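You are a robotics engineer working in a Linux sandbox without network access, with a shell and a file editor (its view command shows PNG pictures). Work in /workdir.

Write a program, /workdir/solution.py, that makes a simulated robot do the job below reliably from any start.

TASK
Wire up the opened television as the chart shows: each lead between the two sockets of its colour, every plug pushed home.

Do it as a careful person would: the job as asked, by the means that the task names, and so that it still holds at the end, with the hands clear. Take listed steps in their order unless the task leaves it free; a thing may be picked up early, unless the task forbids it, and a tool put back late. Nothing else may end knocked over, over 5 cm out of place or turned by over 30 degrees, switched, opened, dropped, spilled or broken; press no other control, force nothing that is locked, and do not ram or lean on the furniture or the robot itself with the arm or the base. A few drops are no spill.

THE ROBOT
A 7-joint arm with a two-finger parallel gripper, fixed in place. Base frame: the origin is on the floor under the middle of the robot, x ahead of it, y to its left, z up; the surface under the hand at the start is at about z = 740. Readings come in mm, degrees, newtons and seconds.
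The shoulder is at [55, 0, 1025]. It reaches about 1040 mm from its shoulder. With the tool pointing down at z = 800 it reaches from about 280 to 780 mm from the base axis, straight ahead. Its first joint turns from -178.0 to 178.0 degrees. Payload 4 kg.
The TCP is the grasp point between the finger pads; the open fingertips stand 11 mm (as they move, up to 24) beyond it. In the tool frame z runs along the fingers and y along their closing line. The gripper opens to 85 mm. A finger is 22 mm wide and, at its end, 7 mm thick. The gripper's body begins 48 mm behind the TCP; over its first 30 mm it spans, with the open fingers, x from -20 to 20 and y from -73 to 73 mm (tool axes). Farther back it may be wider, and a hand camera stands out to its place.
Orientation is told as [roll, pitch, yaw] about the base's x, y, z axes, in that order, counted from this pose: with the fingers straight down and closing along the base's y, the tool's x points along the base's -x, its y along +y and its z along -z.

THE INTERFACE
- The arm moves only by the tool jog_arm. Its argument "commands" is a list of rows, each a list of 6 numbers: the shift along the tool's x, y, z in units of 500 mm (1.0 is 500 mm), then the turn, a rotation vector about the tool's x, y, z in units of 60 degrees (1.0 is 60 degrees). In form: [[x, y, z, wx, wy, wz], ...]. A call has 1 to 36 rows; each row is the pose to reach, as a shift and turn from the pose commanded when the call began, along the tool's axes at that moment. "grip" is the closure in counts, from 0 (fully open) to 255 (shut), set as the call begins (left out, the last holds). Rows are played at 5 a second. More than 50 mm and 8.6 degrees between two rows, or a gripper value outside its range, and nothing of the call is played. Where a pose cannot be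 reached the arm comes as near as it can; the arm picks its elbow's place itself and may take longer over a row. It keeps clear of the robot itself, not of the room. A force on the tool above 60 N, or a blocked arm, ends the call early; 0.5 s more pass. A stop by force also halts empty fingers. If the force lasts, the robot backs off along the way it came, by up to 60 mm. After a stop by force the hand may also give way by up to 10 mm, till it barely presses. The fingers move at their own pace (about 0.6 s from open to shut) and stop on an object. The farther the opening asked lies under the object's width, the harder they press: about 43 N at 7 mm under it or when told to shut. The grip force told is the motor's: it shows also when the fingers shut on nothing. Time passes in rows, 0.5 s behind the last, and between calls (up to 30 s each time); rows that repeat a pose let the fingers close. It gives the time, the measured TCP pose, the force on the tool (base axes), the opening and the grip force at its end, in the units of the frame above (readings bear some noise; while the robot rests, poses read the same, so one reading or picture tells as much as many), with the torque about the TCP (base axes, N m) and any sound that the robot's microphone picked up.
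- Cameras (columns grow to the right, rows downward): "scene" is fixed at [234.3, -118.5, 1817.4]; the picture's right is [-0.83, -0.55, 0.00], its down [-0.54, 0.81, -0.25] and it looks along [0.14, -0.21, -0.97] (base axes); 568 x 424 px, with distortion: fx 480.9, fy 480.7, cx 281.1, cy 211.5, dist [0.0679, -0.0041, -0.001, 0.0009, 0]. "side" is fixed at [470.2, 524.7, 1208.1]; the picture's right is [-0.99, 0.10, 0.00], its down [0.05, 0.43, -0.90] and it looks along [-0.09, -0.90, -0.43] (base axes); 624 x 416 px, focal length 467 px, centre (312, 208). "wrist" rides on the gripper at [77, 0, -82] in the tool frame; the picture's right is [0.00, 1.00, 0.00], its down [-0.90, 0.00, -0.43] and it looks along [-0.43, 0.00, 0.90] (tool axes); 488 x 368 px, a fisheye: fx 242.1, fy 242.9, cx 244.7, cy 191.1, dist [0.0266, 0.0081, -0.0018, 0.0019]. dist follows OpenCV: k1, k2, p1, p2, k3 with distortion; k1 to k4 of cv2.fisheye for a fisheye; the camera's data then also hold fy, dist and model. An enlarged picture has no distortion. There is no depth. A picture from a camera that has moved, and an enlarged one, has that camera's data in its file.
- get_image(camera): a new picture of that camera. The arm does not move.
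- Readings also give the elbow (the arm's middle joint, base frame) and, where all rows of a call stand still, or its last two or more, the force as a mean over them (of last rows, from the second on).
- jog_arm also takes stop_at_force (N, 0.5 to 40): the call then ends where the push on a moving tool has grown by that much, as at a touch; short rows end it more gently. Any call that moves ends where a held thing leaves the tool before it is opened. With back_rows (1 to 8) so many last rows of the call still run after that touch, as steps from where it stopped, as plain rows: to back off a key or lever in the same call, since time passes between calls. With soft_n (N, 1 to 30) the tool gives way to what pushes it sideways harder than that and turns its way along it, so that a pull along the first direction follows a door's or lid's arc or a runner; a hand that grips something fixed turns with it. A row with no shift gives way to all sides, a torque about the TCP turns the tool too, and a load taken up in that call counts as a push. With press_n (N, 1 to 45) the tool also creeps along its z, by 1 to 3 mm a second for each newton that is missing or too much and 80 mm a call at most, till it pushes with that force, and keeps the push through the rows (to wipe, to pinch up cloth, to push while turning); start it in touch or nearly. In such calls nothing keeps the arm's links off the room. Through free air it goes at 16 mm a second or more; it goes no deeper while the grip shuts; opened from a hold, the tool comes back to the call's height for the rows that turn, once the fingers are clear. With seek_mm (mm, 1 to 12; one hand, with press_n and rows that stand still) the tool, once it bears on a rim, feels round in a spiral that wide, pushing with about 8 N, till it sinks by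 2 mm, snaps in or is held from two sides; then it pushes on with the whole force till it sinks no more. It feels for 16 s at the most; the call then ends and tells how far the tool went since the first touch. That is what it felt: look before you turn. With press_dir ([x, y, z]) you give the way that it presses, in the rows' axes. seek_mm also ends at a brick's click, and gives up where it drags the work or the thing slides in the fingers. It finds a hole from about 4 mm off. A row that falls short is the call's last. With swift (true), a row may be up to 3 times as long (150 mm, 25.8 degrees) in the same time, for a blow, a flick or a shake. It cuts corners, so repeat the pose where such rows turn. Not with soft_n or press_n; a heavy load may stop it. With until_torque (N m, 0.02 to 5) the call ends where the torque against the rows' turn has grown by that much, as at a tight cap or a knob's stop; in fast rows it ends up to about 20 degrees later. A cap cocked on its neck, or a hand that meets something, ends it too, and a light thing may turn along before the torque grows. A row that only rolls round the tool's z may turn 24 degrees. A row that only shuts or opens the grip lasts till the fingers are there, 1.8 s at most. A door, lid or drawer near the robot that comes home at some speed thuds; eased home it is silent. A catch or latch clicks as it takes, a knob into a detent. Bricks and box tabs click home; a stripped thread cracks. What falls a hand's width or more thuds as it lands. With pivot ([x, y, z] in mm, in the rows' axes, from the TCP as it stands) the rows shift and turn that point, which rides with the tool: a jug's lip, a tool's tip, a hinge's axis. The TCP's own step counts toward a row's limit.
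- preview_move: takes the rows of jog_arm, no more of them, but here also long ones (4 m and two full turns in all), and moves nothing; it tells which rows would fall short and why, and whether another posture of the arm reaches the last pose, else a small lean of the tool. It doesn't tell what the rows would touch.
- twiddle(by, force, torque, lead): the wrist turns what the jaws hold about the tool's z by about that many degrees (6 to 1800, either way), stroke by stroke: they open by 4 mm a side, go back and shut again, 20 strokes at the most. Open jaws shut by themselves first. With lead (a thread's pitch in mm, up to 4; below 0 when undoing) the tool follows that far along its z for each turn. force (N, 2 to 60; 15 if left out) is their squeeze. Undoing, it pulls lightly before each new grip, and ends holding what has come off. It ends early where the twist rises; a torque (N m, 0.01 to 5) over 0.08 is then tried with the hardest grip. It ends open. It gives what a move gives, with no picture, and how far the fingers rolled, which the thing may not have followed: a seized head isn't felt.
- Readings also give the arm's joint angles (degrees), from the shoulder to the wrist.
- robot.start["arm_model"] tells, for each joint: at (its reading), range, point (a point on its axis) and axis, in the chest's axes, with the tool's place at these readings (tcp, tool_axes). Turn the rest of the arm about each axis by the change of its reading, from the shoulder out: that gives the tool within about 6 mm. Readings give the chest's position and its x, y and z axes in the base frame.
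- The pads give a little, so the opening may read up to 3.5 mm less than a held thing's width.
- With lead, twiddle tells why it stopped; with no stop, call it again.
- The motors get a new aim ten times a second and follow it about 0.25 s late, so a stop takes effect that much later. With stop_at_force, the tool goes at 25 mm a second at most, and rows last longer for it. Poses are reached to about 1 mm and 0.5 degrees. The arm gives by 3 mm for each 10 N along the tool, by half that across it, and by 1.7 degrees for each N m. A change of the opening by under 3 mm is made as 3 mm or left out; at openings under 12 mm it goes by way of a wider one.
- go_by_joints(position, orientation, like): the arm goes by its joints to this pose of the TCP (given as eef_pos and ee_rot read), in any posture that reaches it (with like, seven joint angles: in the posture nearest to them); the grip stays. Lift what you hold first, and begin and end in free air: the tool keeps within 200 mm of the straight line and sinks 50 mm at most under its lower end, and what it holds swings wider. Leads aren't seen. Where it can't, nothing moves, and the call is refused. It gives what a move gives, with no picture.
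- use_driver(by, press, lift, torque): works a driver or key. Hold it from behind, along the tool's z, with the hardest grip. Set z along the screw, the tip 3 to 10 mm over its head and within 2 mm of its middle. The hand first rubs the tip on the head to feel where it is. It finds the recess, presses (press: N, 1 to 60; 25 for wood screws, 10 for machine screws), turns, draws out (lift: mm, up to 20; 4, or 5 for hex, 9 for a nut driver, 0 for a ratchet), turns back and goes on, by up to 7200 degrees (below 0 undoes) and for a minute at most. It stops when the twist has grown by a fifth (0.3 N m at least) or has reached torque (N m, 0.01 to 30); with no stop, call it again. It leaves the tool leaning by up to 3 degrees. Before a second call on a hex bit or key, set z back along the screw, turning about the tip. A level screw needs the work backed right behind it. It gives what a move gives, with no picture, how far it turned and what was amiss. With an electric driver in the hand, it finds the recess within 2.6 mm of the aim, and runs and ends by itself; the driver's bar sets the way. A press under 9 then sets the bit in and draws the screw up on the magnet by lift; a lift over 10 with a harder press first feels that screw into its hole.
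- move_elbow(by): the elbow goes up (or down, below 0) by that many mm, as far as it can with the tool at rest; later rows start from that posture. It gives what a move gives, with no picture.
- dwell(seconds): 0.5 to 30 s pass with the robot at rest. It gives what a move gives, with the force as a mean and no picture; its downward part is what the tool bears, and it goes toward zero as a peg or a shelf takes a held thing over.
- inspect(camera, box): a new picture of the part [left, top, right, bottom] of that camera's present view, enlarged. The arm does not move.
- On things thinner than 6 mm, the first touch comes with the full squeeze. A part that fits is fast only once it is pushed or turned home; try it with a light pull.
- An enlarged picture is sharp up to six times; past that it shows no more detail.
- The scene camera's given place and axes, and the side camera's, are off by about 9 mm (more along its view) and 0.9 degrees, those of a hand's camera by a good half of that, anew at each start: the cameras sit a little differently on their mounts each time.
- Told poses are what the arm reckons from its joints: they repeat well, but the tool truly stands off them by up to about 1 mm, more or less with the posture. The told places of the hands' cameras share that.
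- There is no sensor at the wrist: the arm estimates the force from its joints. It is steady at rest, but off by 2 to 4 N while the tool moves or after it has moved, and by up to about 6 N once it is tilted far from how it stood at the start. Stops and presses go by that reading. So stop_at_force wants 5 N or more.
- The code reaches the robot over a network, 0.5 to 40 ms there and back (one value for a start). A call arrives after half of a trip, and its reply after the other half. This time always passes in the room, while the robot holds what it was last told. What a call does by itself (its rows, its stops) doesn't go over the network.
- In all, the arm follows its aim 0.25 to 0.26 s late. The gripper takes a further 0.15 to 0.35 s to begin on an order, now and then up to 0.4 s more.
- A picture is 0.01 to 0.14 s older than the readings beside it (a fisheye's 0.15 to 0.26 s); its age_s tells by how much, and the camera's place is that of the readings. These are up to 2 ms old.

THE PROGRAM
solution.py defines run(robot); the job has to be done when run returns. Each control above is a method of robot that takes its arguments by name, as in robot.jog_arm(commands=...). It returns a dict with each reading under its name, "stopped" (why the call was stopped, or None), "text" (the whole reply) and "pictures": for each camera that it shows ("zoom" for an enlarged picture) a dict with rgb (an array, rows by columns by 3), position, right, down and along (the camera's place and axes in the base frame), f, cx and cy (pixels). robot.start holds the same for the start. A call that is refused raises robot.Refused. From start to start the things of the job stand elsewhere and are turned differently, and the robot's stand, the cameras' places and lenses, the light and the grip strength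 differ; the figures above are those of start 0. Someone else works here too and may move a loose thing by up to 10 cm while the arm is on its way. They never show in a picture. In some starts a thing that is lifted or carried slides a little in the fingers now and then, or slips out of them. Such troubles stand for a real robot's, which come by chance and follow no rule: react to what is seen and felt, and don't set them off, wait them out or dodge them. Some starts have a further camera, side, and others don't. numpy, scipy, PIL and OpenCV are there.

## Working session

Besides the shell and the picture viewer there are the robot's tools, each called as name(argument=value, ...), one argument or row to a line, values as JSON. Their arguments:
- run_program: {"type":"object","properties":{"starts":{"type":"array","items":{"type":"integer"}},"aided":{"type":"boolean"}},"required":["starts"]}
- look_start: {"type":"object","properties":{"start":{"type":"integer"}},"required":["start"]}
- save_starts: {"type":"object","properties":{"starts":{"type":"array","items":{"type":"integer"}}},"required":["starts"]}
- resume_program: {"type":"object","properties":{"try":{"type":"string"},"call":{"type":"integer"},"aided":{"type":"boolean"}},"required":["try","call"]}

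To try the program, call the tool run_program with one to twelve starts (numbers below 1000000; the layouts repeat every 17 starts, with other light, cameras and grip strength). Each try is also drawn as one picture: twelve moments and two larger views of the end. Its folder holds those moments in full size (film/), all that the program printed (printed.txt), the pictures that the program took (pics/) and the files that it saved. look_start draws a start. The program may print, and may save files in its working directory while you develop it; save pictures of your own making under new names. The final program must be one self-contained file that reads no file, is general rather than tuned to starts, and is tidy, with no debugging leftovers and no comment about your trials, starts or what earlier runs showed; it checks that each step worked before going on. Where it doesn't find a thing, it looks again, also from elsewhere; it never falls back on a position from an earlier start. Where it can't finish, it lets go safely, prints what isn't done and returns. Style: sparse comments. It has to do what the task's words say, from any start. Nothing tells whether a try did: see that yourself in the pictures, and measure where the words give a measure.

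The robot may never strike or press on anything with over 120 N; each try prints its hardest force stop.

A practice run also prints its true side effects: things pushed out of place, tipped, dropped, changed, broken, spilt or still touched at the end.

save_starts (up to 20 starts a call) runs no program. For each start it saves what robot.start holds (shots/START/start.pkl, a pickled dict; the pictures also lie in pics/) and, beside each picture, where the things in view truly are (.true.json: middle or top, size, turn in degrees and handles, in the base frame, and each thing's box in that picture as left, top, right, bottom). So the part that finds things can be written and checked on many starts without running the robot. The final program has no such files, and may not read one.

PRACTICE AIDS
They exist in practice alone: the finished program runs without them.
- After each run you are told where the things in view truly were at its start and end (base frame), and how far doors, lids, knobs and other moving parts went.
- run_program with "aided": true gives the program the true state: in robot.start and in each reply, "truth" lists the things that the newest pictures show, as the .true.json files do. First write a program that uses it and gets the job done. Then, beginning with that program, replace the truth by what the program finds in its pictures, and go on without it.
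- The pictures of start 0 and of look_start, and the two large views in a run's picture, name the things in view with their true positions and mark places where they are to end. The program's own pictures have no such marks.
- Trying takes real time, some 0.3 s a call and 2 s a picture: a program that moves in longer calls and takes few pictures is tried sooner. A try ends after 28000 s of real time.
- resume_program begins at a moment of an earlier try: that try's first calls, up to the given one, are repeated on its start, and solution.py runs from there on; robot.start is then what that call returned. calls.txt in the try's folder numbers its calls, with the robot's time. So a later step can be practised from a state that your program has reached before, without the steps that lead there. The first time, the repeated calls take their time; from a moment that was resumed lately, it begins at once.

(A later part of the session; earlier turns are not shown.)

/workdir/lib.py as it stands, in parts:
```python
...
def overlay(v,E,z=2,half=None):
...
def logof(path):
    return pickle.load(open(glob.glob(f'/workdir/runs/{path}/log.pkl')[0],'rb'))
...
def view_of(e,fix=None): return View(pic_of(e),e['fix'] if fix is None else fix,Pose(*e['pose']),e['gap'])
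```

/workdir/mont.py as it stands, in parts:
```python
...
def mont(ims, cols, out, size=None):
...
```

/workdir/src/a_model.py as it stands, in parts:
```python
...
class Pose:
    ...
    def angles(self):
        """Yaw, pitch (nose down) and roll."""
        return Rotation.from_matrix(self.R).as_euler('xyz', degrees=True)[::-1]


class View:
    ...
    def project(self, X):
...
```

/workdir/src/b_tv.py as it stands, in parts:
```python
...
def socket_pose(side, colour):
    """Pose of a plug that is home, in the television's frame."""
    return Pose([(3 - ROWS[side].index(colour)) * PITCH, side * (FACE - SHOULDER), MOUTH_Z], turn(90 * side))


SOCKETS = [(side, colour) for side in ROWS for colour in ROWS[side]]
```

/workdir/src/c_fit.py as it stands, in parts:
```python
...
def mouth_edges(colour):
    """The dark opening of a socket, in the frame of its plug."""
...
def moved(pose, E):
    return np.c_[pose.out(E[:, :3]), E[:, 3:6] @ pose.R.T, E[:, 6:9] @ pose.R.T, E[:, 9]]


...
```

```bash
cd /workdir && cat src/h_job.py dev_log.py dev3.py lib.py summ.py presses.py
```

```text
class Mishap(Exception):
    """A step did not work and is to be tried anew."""


class Job:
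    def __init__(self, robot):
        self.arm, self.tv, self.home = Arm(robot), None, set()
        self.tries = collections.Counter()

    def height(self, z):
        return self.tv.p[2] + z

    def facing(self, x, y, z, yaw):
        return self.tv * Pose([x, y, z], turn(yaw))

    def survey(self, side, colours):
        """The loose leads on the table at one side of the television."""
        arm, tv = self.arm, self.tv
        arm.travel(arm.drawn_in(self.facing(0, side * 350, TABLE + 300, 180)), self.height(170), rest=2, opening=85)
        view = arm.look(tv.out([30, side * 390, TABLE]), 230)

        def beside(X):
            q = np.abs(tv.into(X))
            return ((q[..., 0] > 170) | (q[..., 1] > 218)) & (tv.into(X)[..., 0] > -190)

        leads = []
        for colour in colours:
            found = spot_plugs(view, colour, tv.shift(50, side * 400, TABLE + 7), (270, 240), beside)
            if found:
                leads.append(Lead(view, colour, found, self.height(TABLE + 3)))
        return [lead for lead in leads if len(lead.plugs) == 2 or lead.clarity > 1.15]

    def measure(self, colour, guess, spread, heights, opening):
        """Looks at a plug from above and from behind."""
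        arm, views = self.arm, []
        yaw, pitch, _ = guess.angles()
        for distance, slant in ((165, 0), (185, 30)):
            pose = vantage(guess.p, yaw, distance, slant)
            arm.travel(arm.drawn_in(pose.lift(max(0, self.height(55) - pose.p[2]))), self.height(70), rest=2, opening=opening)
            views.append(arm.look(guess.p, 26 + spread))
        points = lattice(Pose(guess.p, turn(yaw)), spread, spread, heights, 1.5)
        rotations = [turn(yaw + a, pitch + b, c) for a in range(-24, 25, 8) for b in (-12, 0, 12, 24) for c in (-25, 0, 25, 90)]
        fits = [(score, *fit_plug(views, pose, colour)) for score, pose in search_plug(views, colour, points, rotations, 6)]
        score, plug, agreement = max(fits, key=lambda fit: fit[0] + fit[2])
        if score < 0.55 or agreement < 0.45:
            raise Mishap('the %s plug is not where it was seen' % colour)
        return plug

    def take(self, colour, plug, grasp):
        """Grips a plug; gives its pose in the hand."""
        arm = self.arm
        arm.move(grasp.hand.shift(z=28), speed=25, opening=grasp.opening)
        if not arm.move(grasp.hand, speed=5, rest=1, stop_at_force=12) or not arm.near(grasp.hand, 2, 2):
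            raise Mishap('the fingers met something beside the %s plug' % colour)
        arm.grip(0)
        if not -3 < arm.gap - WIDTH[colour] < 1.8:
            raise Mishap('the fingers did not close on the %s plug' % colour)
        seen = arm.pose.inverse() * plug
        return Pose(seen.p * [1, 0, 1], turn(0, seen.angles()[1]))

    def held(self, colour, hold, view=None):
        """Checks how the plug sits between the fingers."""
        view = view or self.arm.look((self.arm.pose * hold).p, 26)
        now, agreement = fit_held(view, hold, colour, 0.6)
        return now

    def carry(self, colour, *goals, **options):
        if not self.arm.move(*goals, **options) or self.arm.gap < WIDTH[colour] - 4:
            raise Mishap('the %s plug was lost or caught on the way' % colour)

    def set_aside(self, colour, plug, hold):
        """Draws a held plug away from the television and lays it down."""
        arm = self.arm
        away = self.tv.R[:, 1] * np.sign(self.tv.into(plug.p)[1]) * 45
        place = Pose(np.r_[(plug.p + away)[:2], self.height(TABLE + HALF_HEIGHT + 2)], turn(plug.angles()[0])) * hold.inverse()
        self.carry(colour, arm.pose.lift(14), place.lift(14), place, speed=8, rest=1)
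        self.let_go(colour)

    def let_go(self, colour, rise=45):
        self.arm.grip(max(self.arm.gap, WIDTH[colour]) + 7)
        self.arm.move(self.arm.pose.shift(z=20), self.arm.pose.lift(rise), speed=12, rest=1)

    def lift(self, colour, hold, towards):
        """Peels the lead off the table till it hangs free."""
        arm, start = self.arm, self.arm.pose
        way = unit((towards - start.p) * [1, 1, 0])
        level = turn(start.angles()[0]) @ hold.R.T
        poses = [start.lift(10)] + [arm.drawn_in(Pose(start.p + along * way + up * UP, level)) for along, up in arc()[1:]]
        top = Pose(np.r_[poses[-1].p[:2], self.height(CARRY)], level)
        x, y, _ = self.tv.into(top.p)
        self.carry(colour, *poses, arm.drawn_in(top), arm.drawn_in(Pose(self.tv.out([min(x, 20), y, CARRY]), level)), speed=30)

    def lay(self, colour, hold, side):
        """Brings the hanging lead over the television and lays it across, its held plug before the socket."""
        front = (self.tv * socket_pose(side, colour)).shift(x=-STANDOFF)
        plugs = [front.shift(-along + 2, 0, up) for along, up in arc()[::-1]]
        plugs[-2:] = front.shift(-3, 0, 26), front
        above = Pose(np.r_[plugs[0].p[:2], self.height(CARRY - DEPTH)], front.R)
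        middle = self.facing(min(self.tv.into(above.p)[0], 0), self.tv.into(above.p)[1], CARRY - DEPTH, 90 * side)
        self.carry(colour, middle * hold.inverse(), above * hold.inverse(), speed=35, rest=3)
        self.carry(colour, *[plug * hold.inverse() for plug in plugs[:-1]], speed=16)
        return front

    def press(self, newtons, rows):
        self.arm.hold_still(rows, press_n=newtons, press_dir=(FLIP @ self.arm.pose.R.T @ self.way).tolist())
        return self.arm.pose.p @ self.way

    def insert(self, colour, hold, side):
        arm, seat = self.arm, self.tv * socket_pose(side, colour)
        self.way = seat.R[:, 0]
        self.carry(colour, seat.shift(-STANDOFF) * hold.inverse(), speed=5, rest=2, stop_at_force=12)
        for attempt in range(4):
            view = arm.look(seat.out([-3, 0, 0]), 30)
            hold = self.held(colour, hold, view)
            seat, _ = fit_socket([view], seat, colour, arm.pose * hold)
            self.carry(colour, seat.shift(SHOULDER - TIP - 2) * hold.inverse(), speed=4, rest=2)
            touch = self.press(6, 5)
            self.press(25, 6)
            travel = self.press(42, 6) - touch
            if travel > 4.5:
                break
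            arm.move(arm.pose.shift(x=-6), speed=4, rest=2)
        else:
            raise Mishap('the %s plug does not go in' % colour)
        self.press(3, 3)
        self.let_go(colour)
        self.home.add((side, colour))
        return self.gape(colour, side, seat)

    def gape(self, colour, side, seat):
        """How far a plug stands out of its socket."""
        view = self.arm.look(seat.p, 30)
        seat, _ = fit_socket([view], seat, colour, seat)
        plug, agreement = fit_plug([view], seat, colour, slack=(4, 0.5, 0.1, 0.3, 0.3, 0.5), seated=True)
        return -seat.into(plug.p)[0], agreement

    def begin(self, leads):
        """Takes the lead that comes away most easily and plugs in one end."""
        options = []
        for lead in leads:
            bumps = np.vstack([np.zeros((0, 4))] + [other.bumps() for other in leads if other is not lead])
            for k, plug in enumerate(lead.plugs):
                cost = plan_grasp(self.arm, self.tv, lead.colour, plug, bumps, self.home).cost
                options.append((cost + 15 * lead.covered + 4 * self.tries[lead.colour], lead, k, bumps))
        _, lead, k, bumps = min(options, key=lambda option: option[0])
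        colour = lead.colour
        self.tries[colour] += 1
        plug = self.measure(colour, lead.plugs[k], 10, np.arange(-3, 9, 1.5), WIDTH[colour] + 12)
        grasp = plan_grasp(self.arm, self.tv, colour, plug, bumps, self.home)
        hold = self.take(colour, plug, grasp)
        if not grasp.firm:
            return self.set_aside(colour, plug, hold)
        hold = self.held(colour, hold)
        self.lift(colour, hold, lead.plugs[1 - k].p if len(lead.plugs) > 1 else plug.out([-SPAN, 0, 0]))
        side = -1 if colour == 'orange' else 1
        self.lay(colour, hold, side)
        self.insert(colour, hold, side)

    def finish(self, colour):
        """Plugs in the second end of a lead."""
        side = 1 if (-1, colour) in self.home else -1
        self.tries[colour] += 1
        guess = self.facing(socket_pose(-side, colour).p[0], side * 131, 17, 90 * side)
        plug = self.measure(colour, guess, 20, np.arange(-14, 17, 1.5), WIDTH[colour] + 12)
        grasp = plan_grasp(self.arm, self.tv, colour, plug, np.zeros((0, 4)), self.home)
        hold = self.held(colour, self.take(colour, plug, grasp))
        front = (self.tv * socket_pose(side, colour)).shift(x=-STANDOFF)
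        lifted = self.arm.pose.shift(x=-6).lift(14)
        x = self.tv.into(plug.p)[0]
        self.carry(colour, lifted, self.facing(x, side * 85, 36, 90 * side) * hold.inverse(),
                   front.shift(z=26) * hold.inverse(), speed=12)
        self.insert(colour, hold, side)

    def work(self):
        self.tv = find_television(self.arm)
        for side in (1, -1):
            for _ in range(7):
                loose = [c for c in WIDTH if (1, c) not in self.home and (-1, c) not in self.home]
                leads = self.survey(side, loose)
                if not leads:
                    break
                try:
                    self.begin(leads)
                    for colour in WIDTH:
                        if ((1, colour) in self.home) != ((-1, colour) in self.home) and self.tries[colour] < 4:
                            self.finish(colour)
                except Mishap as mishap:
                    print(mishap)
                    self.let_go('red', 60)


import pickle, traceback
LOG=[]; TAG=['']; TXT=open('log.txt','w'); ARM=[None]; CLOCK=[0,0]
np.set_printoptions(precision=2,suppress=True,linewidth=200)
def fmt(x):
    if isinstance(x,Pose): return 'P(%s|%s)'%(' '.join('%.2f'%v for v in x.p),' '.join('%.1f'%v for v in x.angles()))
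    if isinstance(x,Grasp): return 'G(%.1f %s o%.0f %s)'%(x.cost,fmt(x.hand),x.opening,x.firm)
    if isinstance(x,Lead): return 'L(%s cov%.1f cl%.2f %s)'%(x.colour,x.covered,x.clarity,[np.round(p.p[:2]).tolist() for p in x.plugs])
    if isinstance(x,View): return 'V%s'%getattr(x,'n','')
    if isinstance(x,(float,np.floating)): return '%.2f'%x
    if isinstance(x,np.ndarray): return str(x) if x.size<8 else 'A%s'%(x.shape,)
    if isinstance(x,(list,tuple)): return '['+', '.join(fmt(v) for v in x[:8])+']'
    if isinstance(x,(Job,Arm,set)): return ''
    return str(x)[:80]
def note(*a):
    TXT.write('%5.0f #%d '%tuple(CLOCK)+' '.join(str(x) for x in a)+'\n'); TXT.flush()
_look=Arm.look
def look_logged(self, point, radius):
    v=_look(self,point,radius); v.n=len(LOG); CLOCK[1]+=1
    pic=dict(self.picture); pic['rgb']=cv2.imencode('.jpg',np.ascontiguousarray(pic['rgb']),[cv2.IMWRITE_JPEG_QUALITY,98,cv2.IMWRITE_JPEG_SAMPLING_FACTOR,cv2.IMWRITE_JPEG_SAMPLING_FACTOR_444])[1]
    LOG.append(dict(pic=pic,pose=(self.pose.p,self.pose.R),gap=self.gap,fix=self.fix.copy(),joints=self.joints,point=np.array(point),tag=TAG[0]))
    return v
Arm.look=look_logged
_read=Arm.read
def read_logged(self,reply):
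    r=_read(self,reply); CLOCK[0]=reply['clock']; CLOCK[1]+=1
    if reply['stopped']: note('STOPPED',reply['stopped'],fmt(self.pose),'gap',self.gap,'F',self.force)
    if reply.get('sound'): note('SOUND',reply['sound'])
    return r
Arm.read=read_logged
CALLS=[]
def plain(x):
    if isinstance(x,Pose): return ('P',x.p,x.R)
    if isinstance(x,View): return ('V',getattr(x,'n',-1))
    if isinstance(x,(list,tuple)): return [plain(v) for v in x]
    if isinstance(x,(str,int,float,np.floating,np.ndarray)): return x
def traced(f,name,enter=False,args=True):
    def g(*a,**k):
        if enter: TAG[0]=name; note('>',name,*[fmt(x) for x in a])
        try: r=f(*a,**k)
        except Mishap as e:
            if enter and not getattr(e,'seen',0): e.seen=1; note('MISHAP',name,e)
            raise
        CALLS.append((name,plain(a),plain(r)))
        extra=''
        if name in('press','take'): extra='F%s gap %.1f'%(a[0].arm.force,a[0].arm.gap)
        if r is not None: note('  ',name,*([fmt(x) for x in a] if args and not enter else []),'->',fmt(r),extra)
        return r
    return g
for n in 'survey measure take set_aside lift lay insert begin finish review turn_over unplug rescue rest_it'.split():
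    if hasattr(Job,n): setattr(Job,n,traced(getattr(Job,n),n,True))
for n in 'press gape held'.split():
    if hasattr(Job,n): setattr(Job,n,traced(getattr(Job,n),n))
for n in 'fit_held fit_socket find_television'.split(): globals()[n]=traced(globals()[n],n,args=False)
def dump(**k): pickle.dump(dict(log=LOG,calls=CALLS,**k),open('log.pkl','wb'))
def run(robot):
    job=Job(robot)
    try:
        job.work()
        job.arm.travel(job.arm.drawn_in(job.facing(-20,0,230,180)),950,rest=2,opening=85); job.arm.look(job.tv.p,170)
    finally:
        dump(tv=(job.tv.p,job.tv.R)); print(len(job.home),'home')
import glob, pickle, time, json, sys
exec(''.join(open(f).read() for f in sorted(glob.glob('/workdir/src/[a-y]_*.py'))))
from mont import mont
np.set_printoptions(precision=2,suppress=True,linewidth=150)
def overlay(v,E,z=2,half=None):
    uv=v.project(E[:,:3]); im=v.rgb[...,::-1]
    if half:
        c=np.round(uv.mean(0)).astype(int); half=int(half*v.scale(E[0,:3])); z=180/half
        M=np.array([[z,0,-(c[0]-half)*z],[0,z,-(c[1]-half)*z]]); im=cv2.warpAffine(im,M,(360,360),flags=cv2.INTER_CUBIC); q=uv*z+M[:,2]
    else:
        im=cv2.resize(im,None,fx=z,fy=z,interpolation=cv2.INTER_CUBIC); q=(uv+0.5)*z-0.5
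    for p,k in zip(q,E[:,9]): cv2.circle(im,tuple(np.round(p*16).astype(int)),14,[(0,255,0),(255,255,0),(255,0,255)][int(k)],-1,cv2.LINE_AA,4)
    return im
def load(run): return pickle.load(open(glob.glob(f'/workdir/runs/{run}*/log.pkl')[0],'rb'))
def hand_of(pose): return Pose(pose[0],Rotation.from_euler('xyz',pose[1],degrees=True).as_matrix())
def logof(path):
    return pickle.load(open(glob.glob(f'/workdir/runs/{path}/log.pkl')[0],'rb'))
def pic_of(e):
    p=dict(e['pic'])
    if p['rgb'].ndim<3: p['rgb']=cv2.imdecode(p['rgb'],1)
    return p
def view_of(e,fix=None): return View(pic_of(e),e['fix'] if fix is None else fix,Pose(*e['pose']),e['gap'])
import sys,glob,re
for pat in sys.argv[1:]:
  for d in sorted(glob.glob(f'runs/{pat}*'),key=lambda d:(d.split('_')[0],int(re.sub(r'\D','',d.split('start')[1])))):
    try: T=open(d+'/log.txt').read().splitlines()
    except: continue
    g=[re.search(r'gape +(\w+) (-?1).*-> \[(\S+), (\S+)\]',l) for l in T if ' gape ' in l]; g=[m for m in g if m]
    pr=[l for l in T if ' press ' in l]; tr=[]; t0=None
    for l in pr:
        m=re.search(r'press +(\d+) \d+ -> (\S+)',l); n,x=int(m[1]),float(m[2])
        if n==6: t0=x
        if n==25: t1=x
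        if n>=40: tr.append((t1-t0,x-t0))
    print(d[5:],'t',T[-1].split()[0],'ins',len(g),'gape max %.1f min %.1f ag %.2f'%((max(float(m[3]) for m in g),min(float(m[3]) for m in g),min(float(m[4]) for m in g)) if g else (0,0,0)),'travel25 %.1f travel %.1f..%.1f n%d'%((min(t[0] for t in tr),min(t[1] for t in tr),max(t[1] for t in tr),len(tr)) if tr else (0,0,0,0)))
    for l in T:
        if re.search('MISHAP|STOPPED|SOUND|> set_aside|> turn_over|> unplug|> rescue|> rest_it',l): print('    ',l[:170])
        m=re.search(r' held +(\w+) P\((\S+) \S+ (\S+)\|\S+ (\S+) \S+\).*-> P\((\S+) \S+ (\S+)\|\S+ (\S+) ',l)
        if m and (abs(float(m[2])-float(m[5]))>0.9 or abs(float(m[3])-float(m[6]))>0.9 or abs(float(m[4])-float(m[7]))>3): print('    ',l[:170])
import sys,glob,re
for d in sorted(glob.glob(f'runs/{sys.argv[1]}*'),key=lambda d:int(re.sub(r'\D','',d.split('start')[1]))):
    T=open(d+'/log.txt').read().splitlines(); out=''
    for l in T:
        m=re.search(r'> insert +(\w+) .* (-?1)$',l)
        if m: out+=' |'+m[1][:2]+('L' if m[2]=='1' else 'R')
        m=re.search(r'press +(\d+) \d+ -> (\S+)',l)
        if m:
            n,x=int(m[1]),float(m[2])
            if n==6: t0=x; out+=' '
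            elif n>6: out+='%.0f/'%(x-t0) if x-t0<9.5 else 'X/'
    print(d[9:],out.replace('/ ',' '))
```

```bash
cd /workdir && cat show.py t9.py t10.py mont.py; ls runs; ls runs/014_start3; python3 presses.py 014; python3 summ.py 014 | cut -c1-200; nproc
```

```text
from lib import *
def calls(D,name): return [c for c in D['calls'] if c[0]==name]
def P(x): return Pose(x[1],x[2])
def insertion_pics(D):
    out=[]; C=D['calls']
    for i,c in enumerate(C):
        if c[0]=='fit_socket' and C[i-1][0]=='held':
            n=c[1][0][0][1]; v=view_of(D['log'][n]); col=c[1][2]; plug=P(c[1][3]); seat=P(c[2][0])
            out.append((n,col,v,plug,seat))
    return out
def draw(col,v,plug,seat,half=24):
    E=np.vstack([moved(plug,plug_edges(plug.into(v.cam.p),col)),moved(seat,socket_edges(seat.into(v.cam.p),col))])
    return overlay(v,E,half=half)
if __name__=='__main__':
    ims=[]
    for run,ks in zip(sys.argv[1::2],sys.argv[2::2]):
        I=insertion_pics(logof(run))
        for k in eval(ks+','):
            n,col,v,plug,seat=I[k]; im=draw(col,v,plug,seat); cv2.putText(im,'%s %d V%d'%(run[4:],k,n),(4,14),0,.5,(255,255,255)); ims.append(im)
    mont(ims,4,'v/m.png',400)
from show import *
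def gape_pics(D):
    out=[]; C=D['calls']
    for i,c in enumerate(C):
        if c[0]=='gape':
            f=C[i-1]; n=f[1][0][0][1]; out.append((n,c[1][1],c[1][2],view_of(D['log'][n]),P(f[2][0]),c[2]))
    return out
if __name__=='__main__':
  ims=[]
  for s,want in ((9,('red',1)),(9,('red',-1)),(7,('red',-1)),(3,('red',-1)),(5,('white',1)),(13,('green',1)),(13,('white',-1)),(0,('blue',-1))):
    for n,c,side,v,seat,r in gape_pics(logof(f'014_start{s}')):
        if (c,side)==want:
            im=draw(c,v,seat.shift(-r[0]),seat,26); cv2.putText(im,'%d %s %d gape %.1f %.2f'%(s,c,side,*r),(4,14),0,.5,(255,255,0)); ims.append(im)
  mont(ims,4,'v/m.png',400)
from show import *
def pair(run,n):
    D=logof(run); C=[c for c in D['calls'] if c[0]=='fit_held']
    k=[c[1][0][1] for c in C].index(n); ims=[]
    for c in C[k-1:k+1]:
        v=view_of(D['log'][c[1][0][1]]); h=P(c[2][0]); col=c[1][2]
        s=unit(np.array([7.5,0,-19])-v.hand.into(v.cam.p)); r=unit(np.cross(s,[0,0,1]))
        F=v.hand*Pose([7.5,0,-19],np.c_[np.cross(r,s),r,s]); im=sample(v.rgb,v.project(grid(F,22,16,0.11)))[...,::-1].copy()
        im=(255*(im/255.)**0.7).astype(np.uint8); im[::50,::4]=(0,255,255); cv2.putText(im,'%s V%d'%(run[4:],c[1][0][1]),(4,14),0,.5,(255,255,0)); ims.append(im)
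    return ims
if __name__=='__main__':
    ims=[]
    for run,n in zip(sys.argv[1::2],sys.argv[2::2]): ims+=pair(run,int(n))
    mont(ims,6,'v/m.png',270)
import sys, cv2, numpy as np
def mont(ims, cols, out, size=None):
    ims=[cv2.imread(i) if isinstance(i,str) else i for i in ims]
    if size: ims=[cv2.resize(i,(size,int(i.shape[0]*size/i.shape[1])),interpolation=cv2.INTER_AREA if size<i.shape[1] else cv2.INTER_CUBIC) for i in ims]
    h=max(i.shape[0] for i in ims); w=max(i.shape[1] for i in ims)
    rows=(len(ims)+cols-1)//cols
    M=np.zeros((rows*h,cols*w,3),np.uint8)
    for k,i in enumerate(ims):
        M[k//cols*h:k//cols*h+i.shape[0],k%cols*w:k%cols*w+i.shape[1]]=i
    cv2.imwrite(out,M)
if __name__=='__main__':
    mont(sys.argv[3:],int(sys.argv[1]),'v/m.png',int(sys.argv[2]))
002_start15
003_start3
004_start3
005_start3
006_start3
007_start3
008_start3
009_start3
010_start3
011_start0
011_start11
011_start13
011_start15
011_start6
011_start9
012_start0
012_start15
012_start9
013_start6
014_start0
014_start1
014_start10
014_start11
014_start13
014_start2
014_start3
014_start4
014_start5
014_start7
014_start8
014_start9
calls.txt
film
film.png
log.pkl
log.txt
pics
printed.txt
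solution.py
start0  |reL 7/8 |reR 7/8 |puL 0/1 0/1 6/7 |puR 6/7 |grL 6/8 |grR 5/6 |orR 6/7 |orL 6/7 |whL 7/7 |whR 6/7 |blL 1/3 1/8 |blR 6/7 |yeL 6/7 |yeR 1/9/
start1  |reL 7/8 |reR 1/X |puL 7/7 |puR 6/7 |orR 6/7 |orL 4/8 |grL 6/7 |grR 1/7 |yeL 6/8 |yeR 6/7 |blL 7/7 |blR 1/9 |whL 7/8 |whR 6/7/
start2  |puL 6/7 |puR 6/7 |grL 7/8 |grR 6/6 |orR 7/8 |orL 4/8 |reL 7/7 |reR 1/X |yeL 7/8 |yeR 7/8 |whL 6/7 |whR 6/7 |blL 6/7 |blR 1/8/
start3  |reL 6/9 |reR 1/9 |orR 7/9 |orL 6/7 |puL 0/3 0/1 0/1 0/1 |grL 6/X |grR 7/8 |blL 6/7 |blR 0/1 0/1 0/2 0/2 |yeL 6/8 |whL 6/7/
start4  |reL 7/X |reR 4/9 |orR 7/8 |orL 7/9 |grL 6/7 |grR 6/8 |puL 6/7 |puR 6/8 |yeL 6/7 |yeR 6/7 |blL 7/9 |blR 2/9 |whL 6/7 |whR 7/8/
start5  |orR 6/7 |orL 6/8 |puL 4/X |puR 6/7 |grL 6/8 |grR 6/8 |reL 7/7 |reR 1/9 |blL 6/8 |blR 3/8 |yeL 6/8 |yeR 6/8 |whL 1/X |whR 6/7/
start7  |orR 7/7 |orL 7/8 |puL 6/8 |puR 7/7 |reL 7/8 |reR 1/4 0/5 |grL 6/6 |grR 6/6 |yeL 6/7 |yeR 6/7 |whL 6/7 |whR 6/7 |blL 7/8 |blR 1/8/
start8  |orR 7/7 |orL 6/7 |puL 2/8 |puR 6/7 |reL 6/7 |reR 1/2 1/9 |grL 6/7 |grR 6/7 |blL 7/7 |yeL 7/7 |blR 6/7 |yeR 2/7 |whL 7/7 |whR 7/7/
start9  |puL 6/8 |puR 7/8 |grL 6/7 |grR 6/7 |orR 7/8 |orL 6/8 |reL 1/5 |reR 1/3 1/9 |yeL 1/8 |yeR 6/7 |blL 6/8 |blR 6/8 |whL 6/7 |whR 5/6/
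start10  |orR 7/8 |orL 6/7 |puL 6/7 |puR 6/8 |grL 6/8 |grR 7/8 |reL 7/8 |yeL 7/8 |whL 6/8 |blL 6/8 |yeR 4/9 |whR 7/9/
start11  |puL 1/1 1/1 1/1 1/1 |reL 1/3 0/1 0/1 1/1 |grL 0/1 1/1 1/1 1/1 |yeL 0/1 0/1 7/7 |yeR 0/1 0/1 1/1 0/1 |whL 1/1 0/1 0/1 0/0 |blL 1/2 1/2 1/2 1/2/
start13  |orR 6/8 |orL 6/8 |puL 6/8 |puR 6/8 |grL 6/8 |grR 6/8 |reL 7/8 |reR 2/X |yeL 6/8 |yeR 6/8 |whL 6/8 |whR 7/8 |blL 6/8 |blR 2/9/
014_start0 t 563 ins 14 gape max 0.5 min -0.3 ag 0.69 travel25 0.4 travel 1.1..9.1 n17
       265 #169 MISHAP measure the orange plug is not where it was seen
       306 #191 STOPPED stopped in row 6: the arm was blocked; the commanded pose is now the measured one P(375.70 -493.10 806.00|-134.5 7.1 -0.5) gap 16.0 F [ 1.8 -1.6  3.1]
       447 #279 STOPPED stopped in row 6: the arm was blocked; the commanded pose is now the measured one P(489.30 -378.50 805.90|44.1 4.3 -0.2) gap 20.4 F [-0.9 -2.5  2.1]
014_start1 t 516 ins 14 gape max 0.5 min -0.4 ag 0.78 travel25 0.8 travel 6.8..11.1 n14
       472 #296    held  white P(7.39 -0.51 -18.58|0.0 -0.0 0.0) V80 -> P(6.99 0.14 -18.85|-0.0 -3.4 -0.0) 
014_start2 t 525 ins 14 gape max 0.4 min -0.2 ag 0.74 travel25 0.9 travel 6.5..9.5 n14
       450 #290 > set_aside  blue P(123.70 -462.84 746.85|128.9 0.2 -0.4) P(7.17 0.00 -24.19|0.0 0.1 0.0)
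014_start3 t 495 ins 9 gape max 1.3 min -0.3 ag 0.76 travel25 0.3 travel 0.6..10.5 n17
       205 #128    held  purple P(6.98 -0.23 -19.41|0.1 -0.4 0.0) V36 -> P(6.83 -0.33 -19.37|0.1 -4.0 -0.0) 
       227 #145 MISHAP insert the purple plug does not go in
       389 #250 MISHAP insert the blue plug does not go in
       439 #280 MISHAP measure the blue plug is not where it was seen
       488 #310 MISHAP measure the blue plug is not where it was seen
014_start4 t 518 ins 14 gape max 0.7 min 0.0 ag 0.76 travel25 2.1 travel 6.9..11.0 n14
014_start5 t 527 ins 14 gape max 1.5 min -0.4 ag 0.33 travel25 1.1 travel 7.0..13.0 n14
014_start7 t 518 ins 14 gape max 1.4 min -0.2 ag 0.78 travel25 0.2 travel 4.2..8.2 n15
014_start8 t 532 ins 14 gape max 0.5 min -0.2 ag 0.70 travel25 0.6 travel 2.4..8.6 n15
        62 #36    held  orange P(8.03 0.08 -20.45|-0.1 0.1 0.0) V13 -> P(8.82 0.90 -19.69|-0.1 -3.2 0.0) 
       198 #122    held  red P(7.50 -0.14 -20.01|0.0 0.2 0.0) V35 -> P(8.49 -0.92 -19.19|0.1 -0.0 0.0) 
       368 #234 STOPPED stopped in row 5: the held thing left the tool; the commanded pose is now the measured one P(298.10 -505.80 830.60|-134.9 3.4 -0.1) gap 0.0 F [ 1.5 -1.
       368 #234 MISHAP finish the blue plug was lost or caught on the way
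014_start9 t 550 ins 14 gape max 0.7 min -0.2 ag 0.62 travel25 1.1 travel 3.1..8.8 n15
        68 #40 STOPPED stopped in row 6: the arm was blocked; the commanded pose is now the measured one P(527.30 -267.90 804.70|45.0 5.3 0.4) gap 16.0 F [-0.8 -1.8  0.2]
       203 #126 STOPPED stopped in row 6: the arm was blocked; the commanded pose is now the measured one P(516.90 -492.90 806.00|-134.6 5.7 -0.1) gap 16.0 F [ 1.7  1.6 -0.4]
       232 #146 STOPPED stopped in row 6: the arm was blocked; the commanded pose is now the measured one P(607.80 -349.10 805.80|44.9 3.4 0.5) gap 16.0 F [-1.9 -1.7  0.9]
       248 #158 MISHAP take the fingers met something beside the red plug
       262 #168 MISHAP take the fingers met something beside the red plug
       298 #189 STOPPED stopped in row 6: the arm was blocked; the commanded pose is now the measured one P(578.90 -323.50 811.30|44.3 4.8 0.6) gap 20.1 F [-1.4 -0.6 -0.4]
       326 #209 STOPPED stopped in row 6: the arm was blocked; the commanded pose is now the measured one P(494.00 -462.40 807.10|-134.9 4.4 0.3) gap 20.5 F [ 2.4  2.2 -1.3]
       334 #215 STOPPED stopped in row 6: the arm was blocked (hand on something outside); the commanded pose is now the measured one P(488.60 -466.80 806.90|-134.8 5.0 0.0) g
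       378 #240 STOPPED stopped in row 6: the arm was blocked; the commanded pose is now the measured one P(554.00 -295.00 805.30|44.8 3.6 0.4) gap 16.0 F [-1.2 -0.3  0.4]
       446 #283 STOPPED stopped in row 6: the arm was blocked; the commanded pose is now the measured one P(634.60 -375.80 804.30|44.6 4.4 0.7) gap 20.1 F [-0.3 -1.3 -1.3]
       475 #303 STOPPED stopped in row 6: the arm was blocked; the commanded pose is now the measured one P(463.80 -438.50 805.50|-134.5 4.3 -0.1) gap 20.1 F [ 1.   2.8 -0.1]
014_start10 t 562 ins 12 gape max 0.7 min -0.4 ag 0.75 travel25 4.2 travel 7.4..9.5 n12
        70 #40 STOPPED stopped in row 6: the arm was blocked; the commanded pose is now the measured one P(410.30 -456.50 805.60|-134.9 4.4 -0.5) gap 16.1 F [-0.2  2.  -2.4]
        99 #60 STOPPED stopped in row 6: the arm was blocked; the commanded pose is now the measured one P(500.90 -313.30 806.20|44.7 4.0 0.2) gap 16.1 F [-1.3 -0.5 -2.6]
       289 #181 MISHAP take the fingers did not close on the red plug
       349 #216 MISHAP take the fingers did not close on the red plug
       380 #233    held  white P(7.54 0.53 -19.31|-0.0 -0.3 -0.0) V63 -> P(7.88 -0.18 -18.84|0.0 -3.4 0.0) 
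       404 #249 MISHAP take the fingers did not close on the red plug
       421 #260 MISHAP take the fingers did not close on the blue plug
       436 #271 MISHAP take the fingers did not close on the blue plug
       451 #282 MISHAP take the fingers did not close on the blue plug
       466 #293 MISHAP take the fingers did not close on the blue plug
014_start11 t 500 ins 1 gape max 0.1 min 0.1 ag 0.86 travel25 0.1 travel 0.5..7.2 n27
        92 #59 MISHAP insert the purple plug does not go in
       129 #80 STOPPED stopped in row 6: the arm was blocked; the commanded pose is now the measured one P(436.30 -469.30 808.70|42.9 5.0 -0.3) gap 20.1 F [-0.4 -2.5  0. ]
       130 #82    held  red P(7.48 0.33 -21.54|0.1 -1.2 -0.0) V22 -> P(6.40 0.35 -22.49|0.0 0.2 -0.0) 
       137 #86 STOPPED stopped in row 6: the arm was blocked; the commanded pose is now the measured one P(437.70 -471.70 809.20|43.3 4.0 -0.3) gap 20.1 F [-0.2 -2.5 -0.7]
       145 #92 STOPPED stopped in row 6: the arm was blocked; the commanded pose is now the measured one P(437.70 -472.10 808.50|43.2 3.4 -0.4) gap 20.1 F [ 0.8 -2.8 -1. ]
       153 #98 STOPPED stopped in row 6: the arm was blocked; the commanded pose is now the measured one P(438.00 -472.00 809.50|43.2 3.5 -0.4) gap 20.1 F [ 0.7 -1.9 -0.7]
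       155 #99 MISHAP insert the red plug does not go in
       171 #109 STOPPED stopped in row 7: the force on the tool changed by as much as was asked; the commanded pose now lies on the row's line, as far along as the tool got P(
       171 #109 MISHAP take the fingers met something beside the orange plug
       230 #149 MISHAP insert the green plug does not go in
       279 #178 STOPPED stopped in row 6: the arm was blocked; the commanded pose is now the measured one P(408.40 -445.00 805.50|44.9 1.2 0.2) gap 15.8 F [-0.5 -1.7  0.4]
       314 #204 STOPPED stopped in row 6: the arm was blocked; the commanded pose is now the measured one P(302.10 -552.20 804.30|-134.4 3.2 -0.8) gap 15.8 F [ 1.3  0.9 -0.2]
       330 #216 STOPPED stopped in row 6: the arm was blocked; the commanded pose is now the measured one P(303.70 -552.60 802.70|-135.6 0.8 0.2) gap 15.8 F [ 2.6 -0.6  0.1]
       338 #222 STOPPED stopped in row 6: the arm was blocked; the commanded pose is now the measured one P(303.30 -554.00 804.10|-134.6 4.6 -0.5) gap 15.8 F [1.4 0.6 0. ]
       340 #223 MISHAP insert the yellow plug does not go in
       357 #234 > set_aside  blue P(33.62 -786.72 751.42|165.1 -3.3 -3.0) P(7.30 0.00 -17.79|0.0 -3.0 0.0)
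       367 #241 MISHAP measure the yellow plug is not where it was seen
       429 #281 MISHAP insert the white plug does not go in
       467 #302 STOPPED stopped in row 6: the arm was blocked; the commanded pose is now the measured one P(489.30 -525.80 805.40|43.4 5.2 -0.1) gap 20.1 F [-1.6 -1.7 -0.1]
       476 #308 STOPPED stopped in row 6: the arm was blocked; the commanded pose is now the measured one P(489.60 -525.20 807.30|43.5 5.6 -0.2) gap 20.1 F [-0.6 -0.4 -1.1]
       484 #314 STOPPED stopped in row 6: the arm was blocked; the commanded pose is now the measured one P(490.10 -525.80 806.50|43.7 5.7 -0.2) gap 20.1 F [-0.7 -2.3  0.1]
       492 #320 STOPPED stopped in row 6: the arm was blocked; the commanded pose is now the measured one P(489.20 -524.90 806.70|43.6 5.7 -0.3) gap 20.1 F [ 0.2 -2.4 -0.4]
       493 #321 MISHAP insert the blue plug does not go in
014_start13 t 514 ins 14 gape max 0.8 min 0.3 ag 0.76 travel25 1.8 travel 7.6..9.8 n14
        91 #56    held  orange P(8.40 0.41 -19.46|-0.1 -0.1 0.0) V18 -> P(9.38 0.78 -18.47|-0.1 -2.4 0.0) 
       264 #165    held  red P(6.88 0.16 -19.24|0.0 -0.1 -0.0) V46 -> P(6.20 0.44 -19.61|0.0 -3.3 -0.0) 
2
```

View /workdir/start0/pics/000_scene.png

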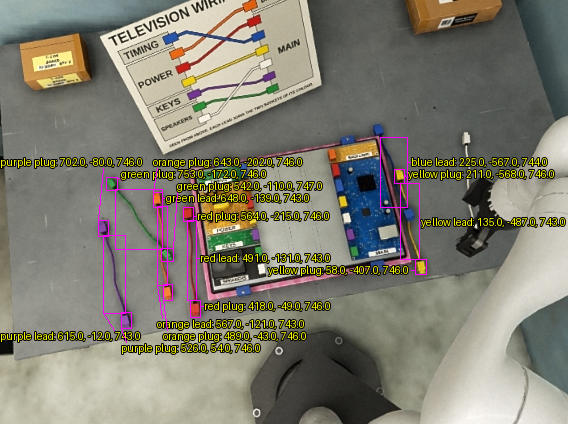

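```bash
cd /workdir && cat > t11.py <<'EOF'
from show import *
ims=[]
for s in (11,3,5):
    D=logof(f'014_start{s}'); tv=Pose(*D['tv'])
    print(s,tv.p,tv.angles(),D['log'][9]['fix'])
    for n in (5,8):
        v=view_of(D['log'][n],D['log'][9]['fix'])
        E=np.vstack([moved(tv*socket_pose(*k),mouth_edges(k[1])) for k in SOCKETS if k[0]==(-1 if n==5 else 1)])
        im=overlay(v,E,z=2); uv=v.project(E[:,:3])*2
        y=int(uv[:,1].mean()); ims.append(im[max(0,y-90):y+90])
        print(im.shape)
mont(ims,1,'v/m.png')
EOF
python3 t11.py
```

```text
11 [ 355.59 -498.54  777.37] [-45.08  -0.03   0.  ] [-1.29 -3.12  6.51 -0.05  0.13  0.56]
(976, 976, 3)
(976, 976, 3)
3 [399.54   0.62 778.76] [-0.15  0.04  0.02] [-4.63  1.85 -7.    0.08 -0.45  0.34]
(976, 976, 3)
(976, 976, 3)
5 [ 284.25 -353.03  778.01] [-45.15   0.     0.02] [-3.58 -1.59 -0.74 -0.03  0.18  0.29]
(976, 976, 3)
(976, 976, 3)
```

View /workdir/v/m.png

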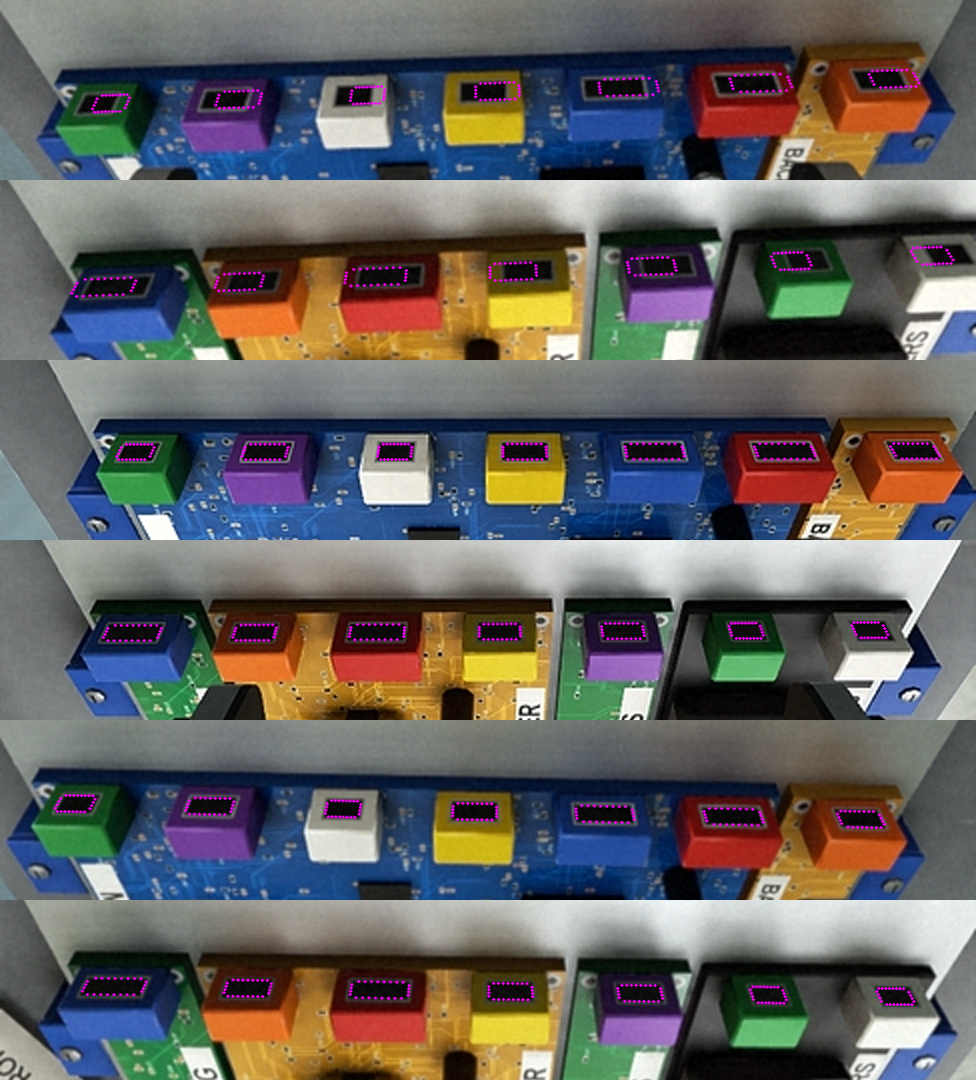

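```bash
cd /workdir && python3 show.py 014_start3 4,5,11,12 014_start5 12 014_start0 2,3,4 && grep -n "purple" runs/014_start3/log.txt | head -30; grep -A22 "> insert  purple" runs/014_start3/log.txt | cut -c1-200
```

```text
2:   32 #21 > survey  1 [red, blue, orange, yellow, purple, green, white]
3:   38 #23    survey -> [L(red cov0.0 cl1.86 [[472.0, 278.0], [253.0, 288.0]]), L(orange cov0.0 cl1.79 [[470.0, 390.0], [258.0, 338.0]]), L(purple cov1.0 cl1.90 [[531.0, 336.0], [334.0, 430.0]]), L(green cov1.0 cl1.91 [[528.0, 238.0], [326.0, 321.0]])] 
4:   38 #23 > begin  [L(red cov0.0 cl1.86 [[472.0, 278.0], [253.0, 288.0]]), L(orange cov0.0 cl1.79 [[470.0, 390.0], [258.0, 338.0]]), L(purple cov1.0 cl1.90 [[531.0, 336.0], [334.0, 430.0]]), L(green cov1.0 cl1.91 [[528.0, 238.0], [326.0, 321.0]])]
43:  101 #64 > survey  1 [blue, orange, yellow, purple, green, white]
44:  106 #66    survey -> [L(orange cov0.0 cl1.78 [[471.0, 391.0], [259.0, 338.0]]), L(purple cov1.0 cl1.91 [[531.0, 336.0], [334.0, 430.0]]), L(green cov0.0 cl1.97 [[529.0, 238.0], [326.0, 321.0]])] 
45:  106 #66 > begin  [L(orange cov0.0 cl1.78 [[471.0, 391.0], [259.0, 338.0]]), L(purple cov1.0 cl1.91 [[531.0, 336.0], [334.0, 430.0]]), L(green cov0.0 cl1.97 [[529.0, 238.0], [326.0, 321.0]])]
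84:  168 #107 > survey  1 [blue, yellow, purple, green, white]
85:  173 #109    survey -> [L(purple cov0.0 cl1.95 [[531.0, 336.0], [334.0, 430.0]]), L(green cov0.0 cl1.96 [[528.0, 238.0], [326.0, 321.0]])] 
86:  173 #109 > begin  [L(purple cov0.0 cl1.95 [[531.0, 336.0], [334.0, 430.0]]), L(green cov0.0 cl1.96 [[528.0, 238.0], [326.0, 321.0]])]
87:  173 #109 > measure  purple P(333.67 430.31 748.99|152.0 0.0 0.0) 10 A(8,) 28.00
89:  177 #113 > take  purple P(332.85 430.89 748.30|154.6 0.5 0.4) G(0.1 P(339.46 427.75 767.37|154.6 0.5 0.0) o28 True)
92:  182 #117    held  purple P(7.37 0.00 -19.03|0.0 0.0 0.0) -> P(6.91 0.16 -19.42|0.0 0.1 -0.0) 
93:  182 #117 > lift  purple P(6.91 0.16 -19.42|0.0 0.1 -0.0) [530.92 335.78 748.8 ]
94:  186 #118 > lay  purple P(6.91 0.16 -19.42|0.0 0.1 -0.0) 1
96:  195 #120 > insert  purple P(6.91 0.16 -19.42|0.0 0.1 -0.0) 1
98:  197 #122    held  purple P(6.91 0.16 -19.42|0.0 0.1 -0.0) V35 -> P(6.98 -0.23 -19.41|0.1 -0.4 0.0) 
104:  205 #128    held  purple P(6.98 -0.23 -19.41|0.1 -0.4 0.0) V36 -> P(6.83 -0.33 -19.37|0.1 -4.0 -0.0) 
110:  212 #134    held  purple P(6.83 -0.33 -19.37|0.1 -4.0 -0.0) V37 -> P(6.35 -0.59 -19.70|0.2 -6.1 -0.0) 
116:  220 #140    held  purple P(6.35 -0.59 -19.70|0.2 -6.1 -0.0) V38 -> P(5.65 -0.46 -20.19|0.1 -7.4 0.0) 
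121:  227 #145 MISHAP insert the purple plug does not go in
122:  230 #147 > survey  1 [blue, yellow, purple, green, white]
163:  296 #190 > survey  1 [blue, yellow, purple, white]
165:  301 #192 > survey  -1 [blue, yellow, purple, white]
221:  393 #252 > survey  -1 [yellow, purple, white]
247:  442 #282 > survey  -1 [purple, white]
273:  492 #312 > survey  -1 [purple]
  195 #120 > insert  purple P(6.91 0.16 -19.42|0.0 0.1 -0.0) 1
  197 #122    fit_held -> [P(6.98 -0.23 -19.41|0.1 -0.4 0.0), 0.88] 
  197 #122    held  purple P(6.91 0.16 -19.42|0.0 0.1 -0.0) V35 -> P(6.98 -0.23 -19.41|0.1 -0.4 0.0) 
  197 #122    fit_socket -> [P(363.90 88.30 785.29|89.8 -0.0 0.0), 0.64] 
  200 #124    press  6 5 -> 75.31 F[ 0.3 -5.5  0.6] gap 16.0
  202 #125    press  25 6 -> 75.81 F[  1.5 -25.9   1.4] gap 16.0
  203 #126    press  42 6 -> 78.21 F[  3.8 -41.4   1.2] gap 16.0
  205 #128    fit_held -> [P(6.83 -0.33 -19.37|0.1 -4.0 -0.0), 0.49] 
  205 #128    held  purple P(6.98 -0.23 -19.41|0.1 -0.4 0.0) V36 -> P(6.83 -0.33 -19.37|0.1 -4.0 -0.0) 
  205 #128    fit_socket -> [P(363.89 88.06 785.03|89.8 -0.0 0.0), 0.65] 
  207 #130    press  6 5 -> 78.21 F[ 1.3 -4.8 -2.3] gap 16.0
  209 #131    press  25 6 -> 78.51 F[  3.5 -24.2  -1. ] gap 16.0
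  211 #132    press  42 6 -> 79.41 F[  4.5 -41.9   0.5] gap 16.0
  212 #134    fit_held -> [P(6.35 -0.59 -19.70|0.2 -6.1 -0.0), 0.63] 
  212 #134    held  purple P(6.83 -0.33 -19.37|0.1 -4.0 -0.0) V37 -> P(6.35 -0.59 -19.70|0.2 -6.1 -0.0) 
  212 #134    fit_socket -> [P(365.94 87.99 784.93|89.8 -0.0 0.0), 0.60] 
  215 #136    press  6 5 -> 79.31 F[-0.4 -5.3 -3.7] gap 16.0
  216 #137    press  25 6 -> 79.81 F[  0.2 -25.9  -0.6] gap 16.0
  218 #138    press  42 6 -> 80.31 F[  2.3 -41.2   1.4] gap 16.0
  220 #140    fit_held -> [P(5.65 -0.46 -20.19|0.1 -7.4 0.0), 0.58] 
  220 #140    held  purple P(6.35 -0.59 -19.70|0.2 -6.1 -0.0) V38 -> P(5.65 -0.46 -20.19|0.1 -7.4 0.0) 
  220 #140    fit_socket -> [P(367.32 88.03 784.95|89.8 -0.0 0.0), 0.64] 
  222 #142    press  6 5 -> 79.92 F[-3.2 -6.  -1.9] gap 16.0
```

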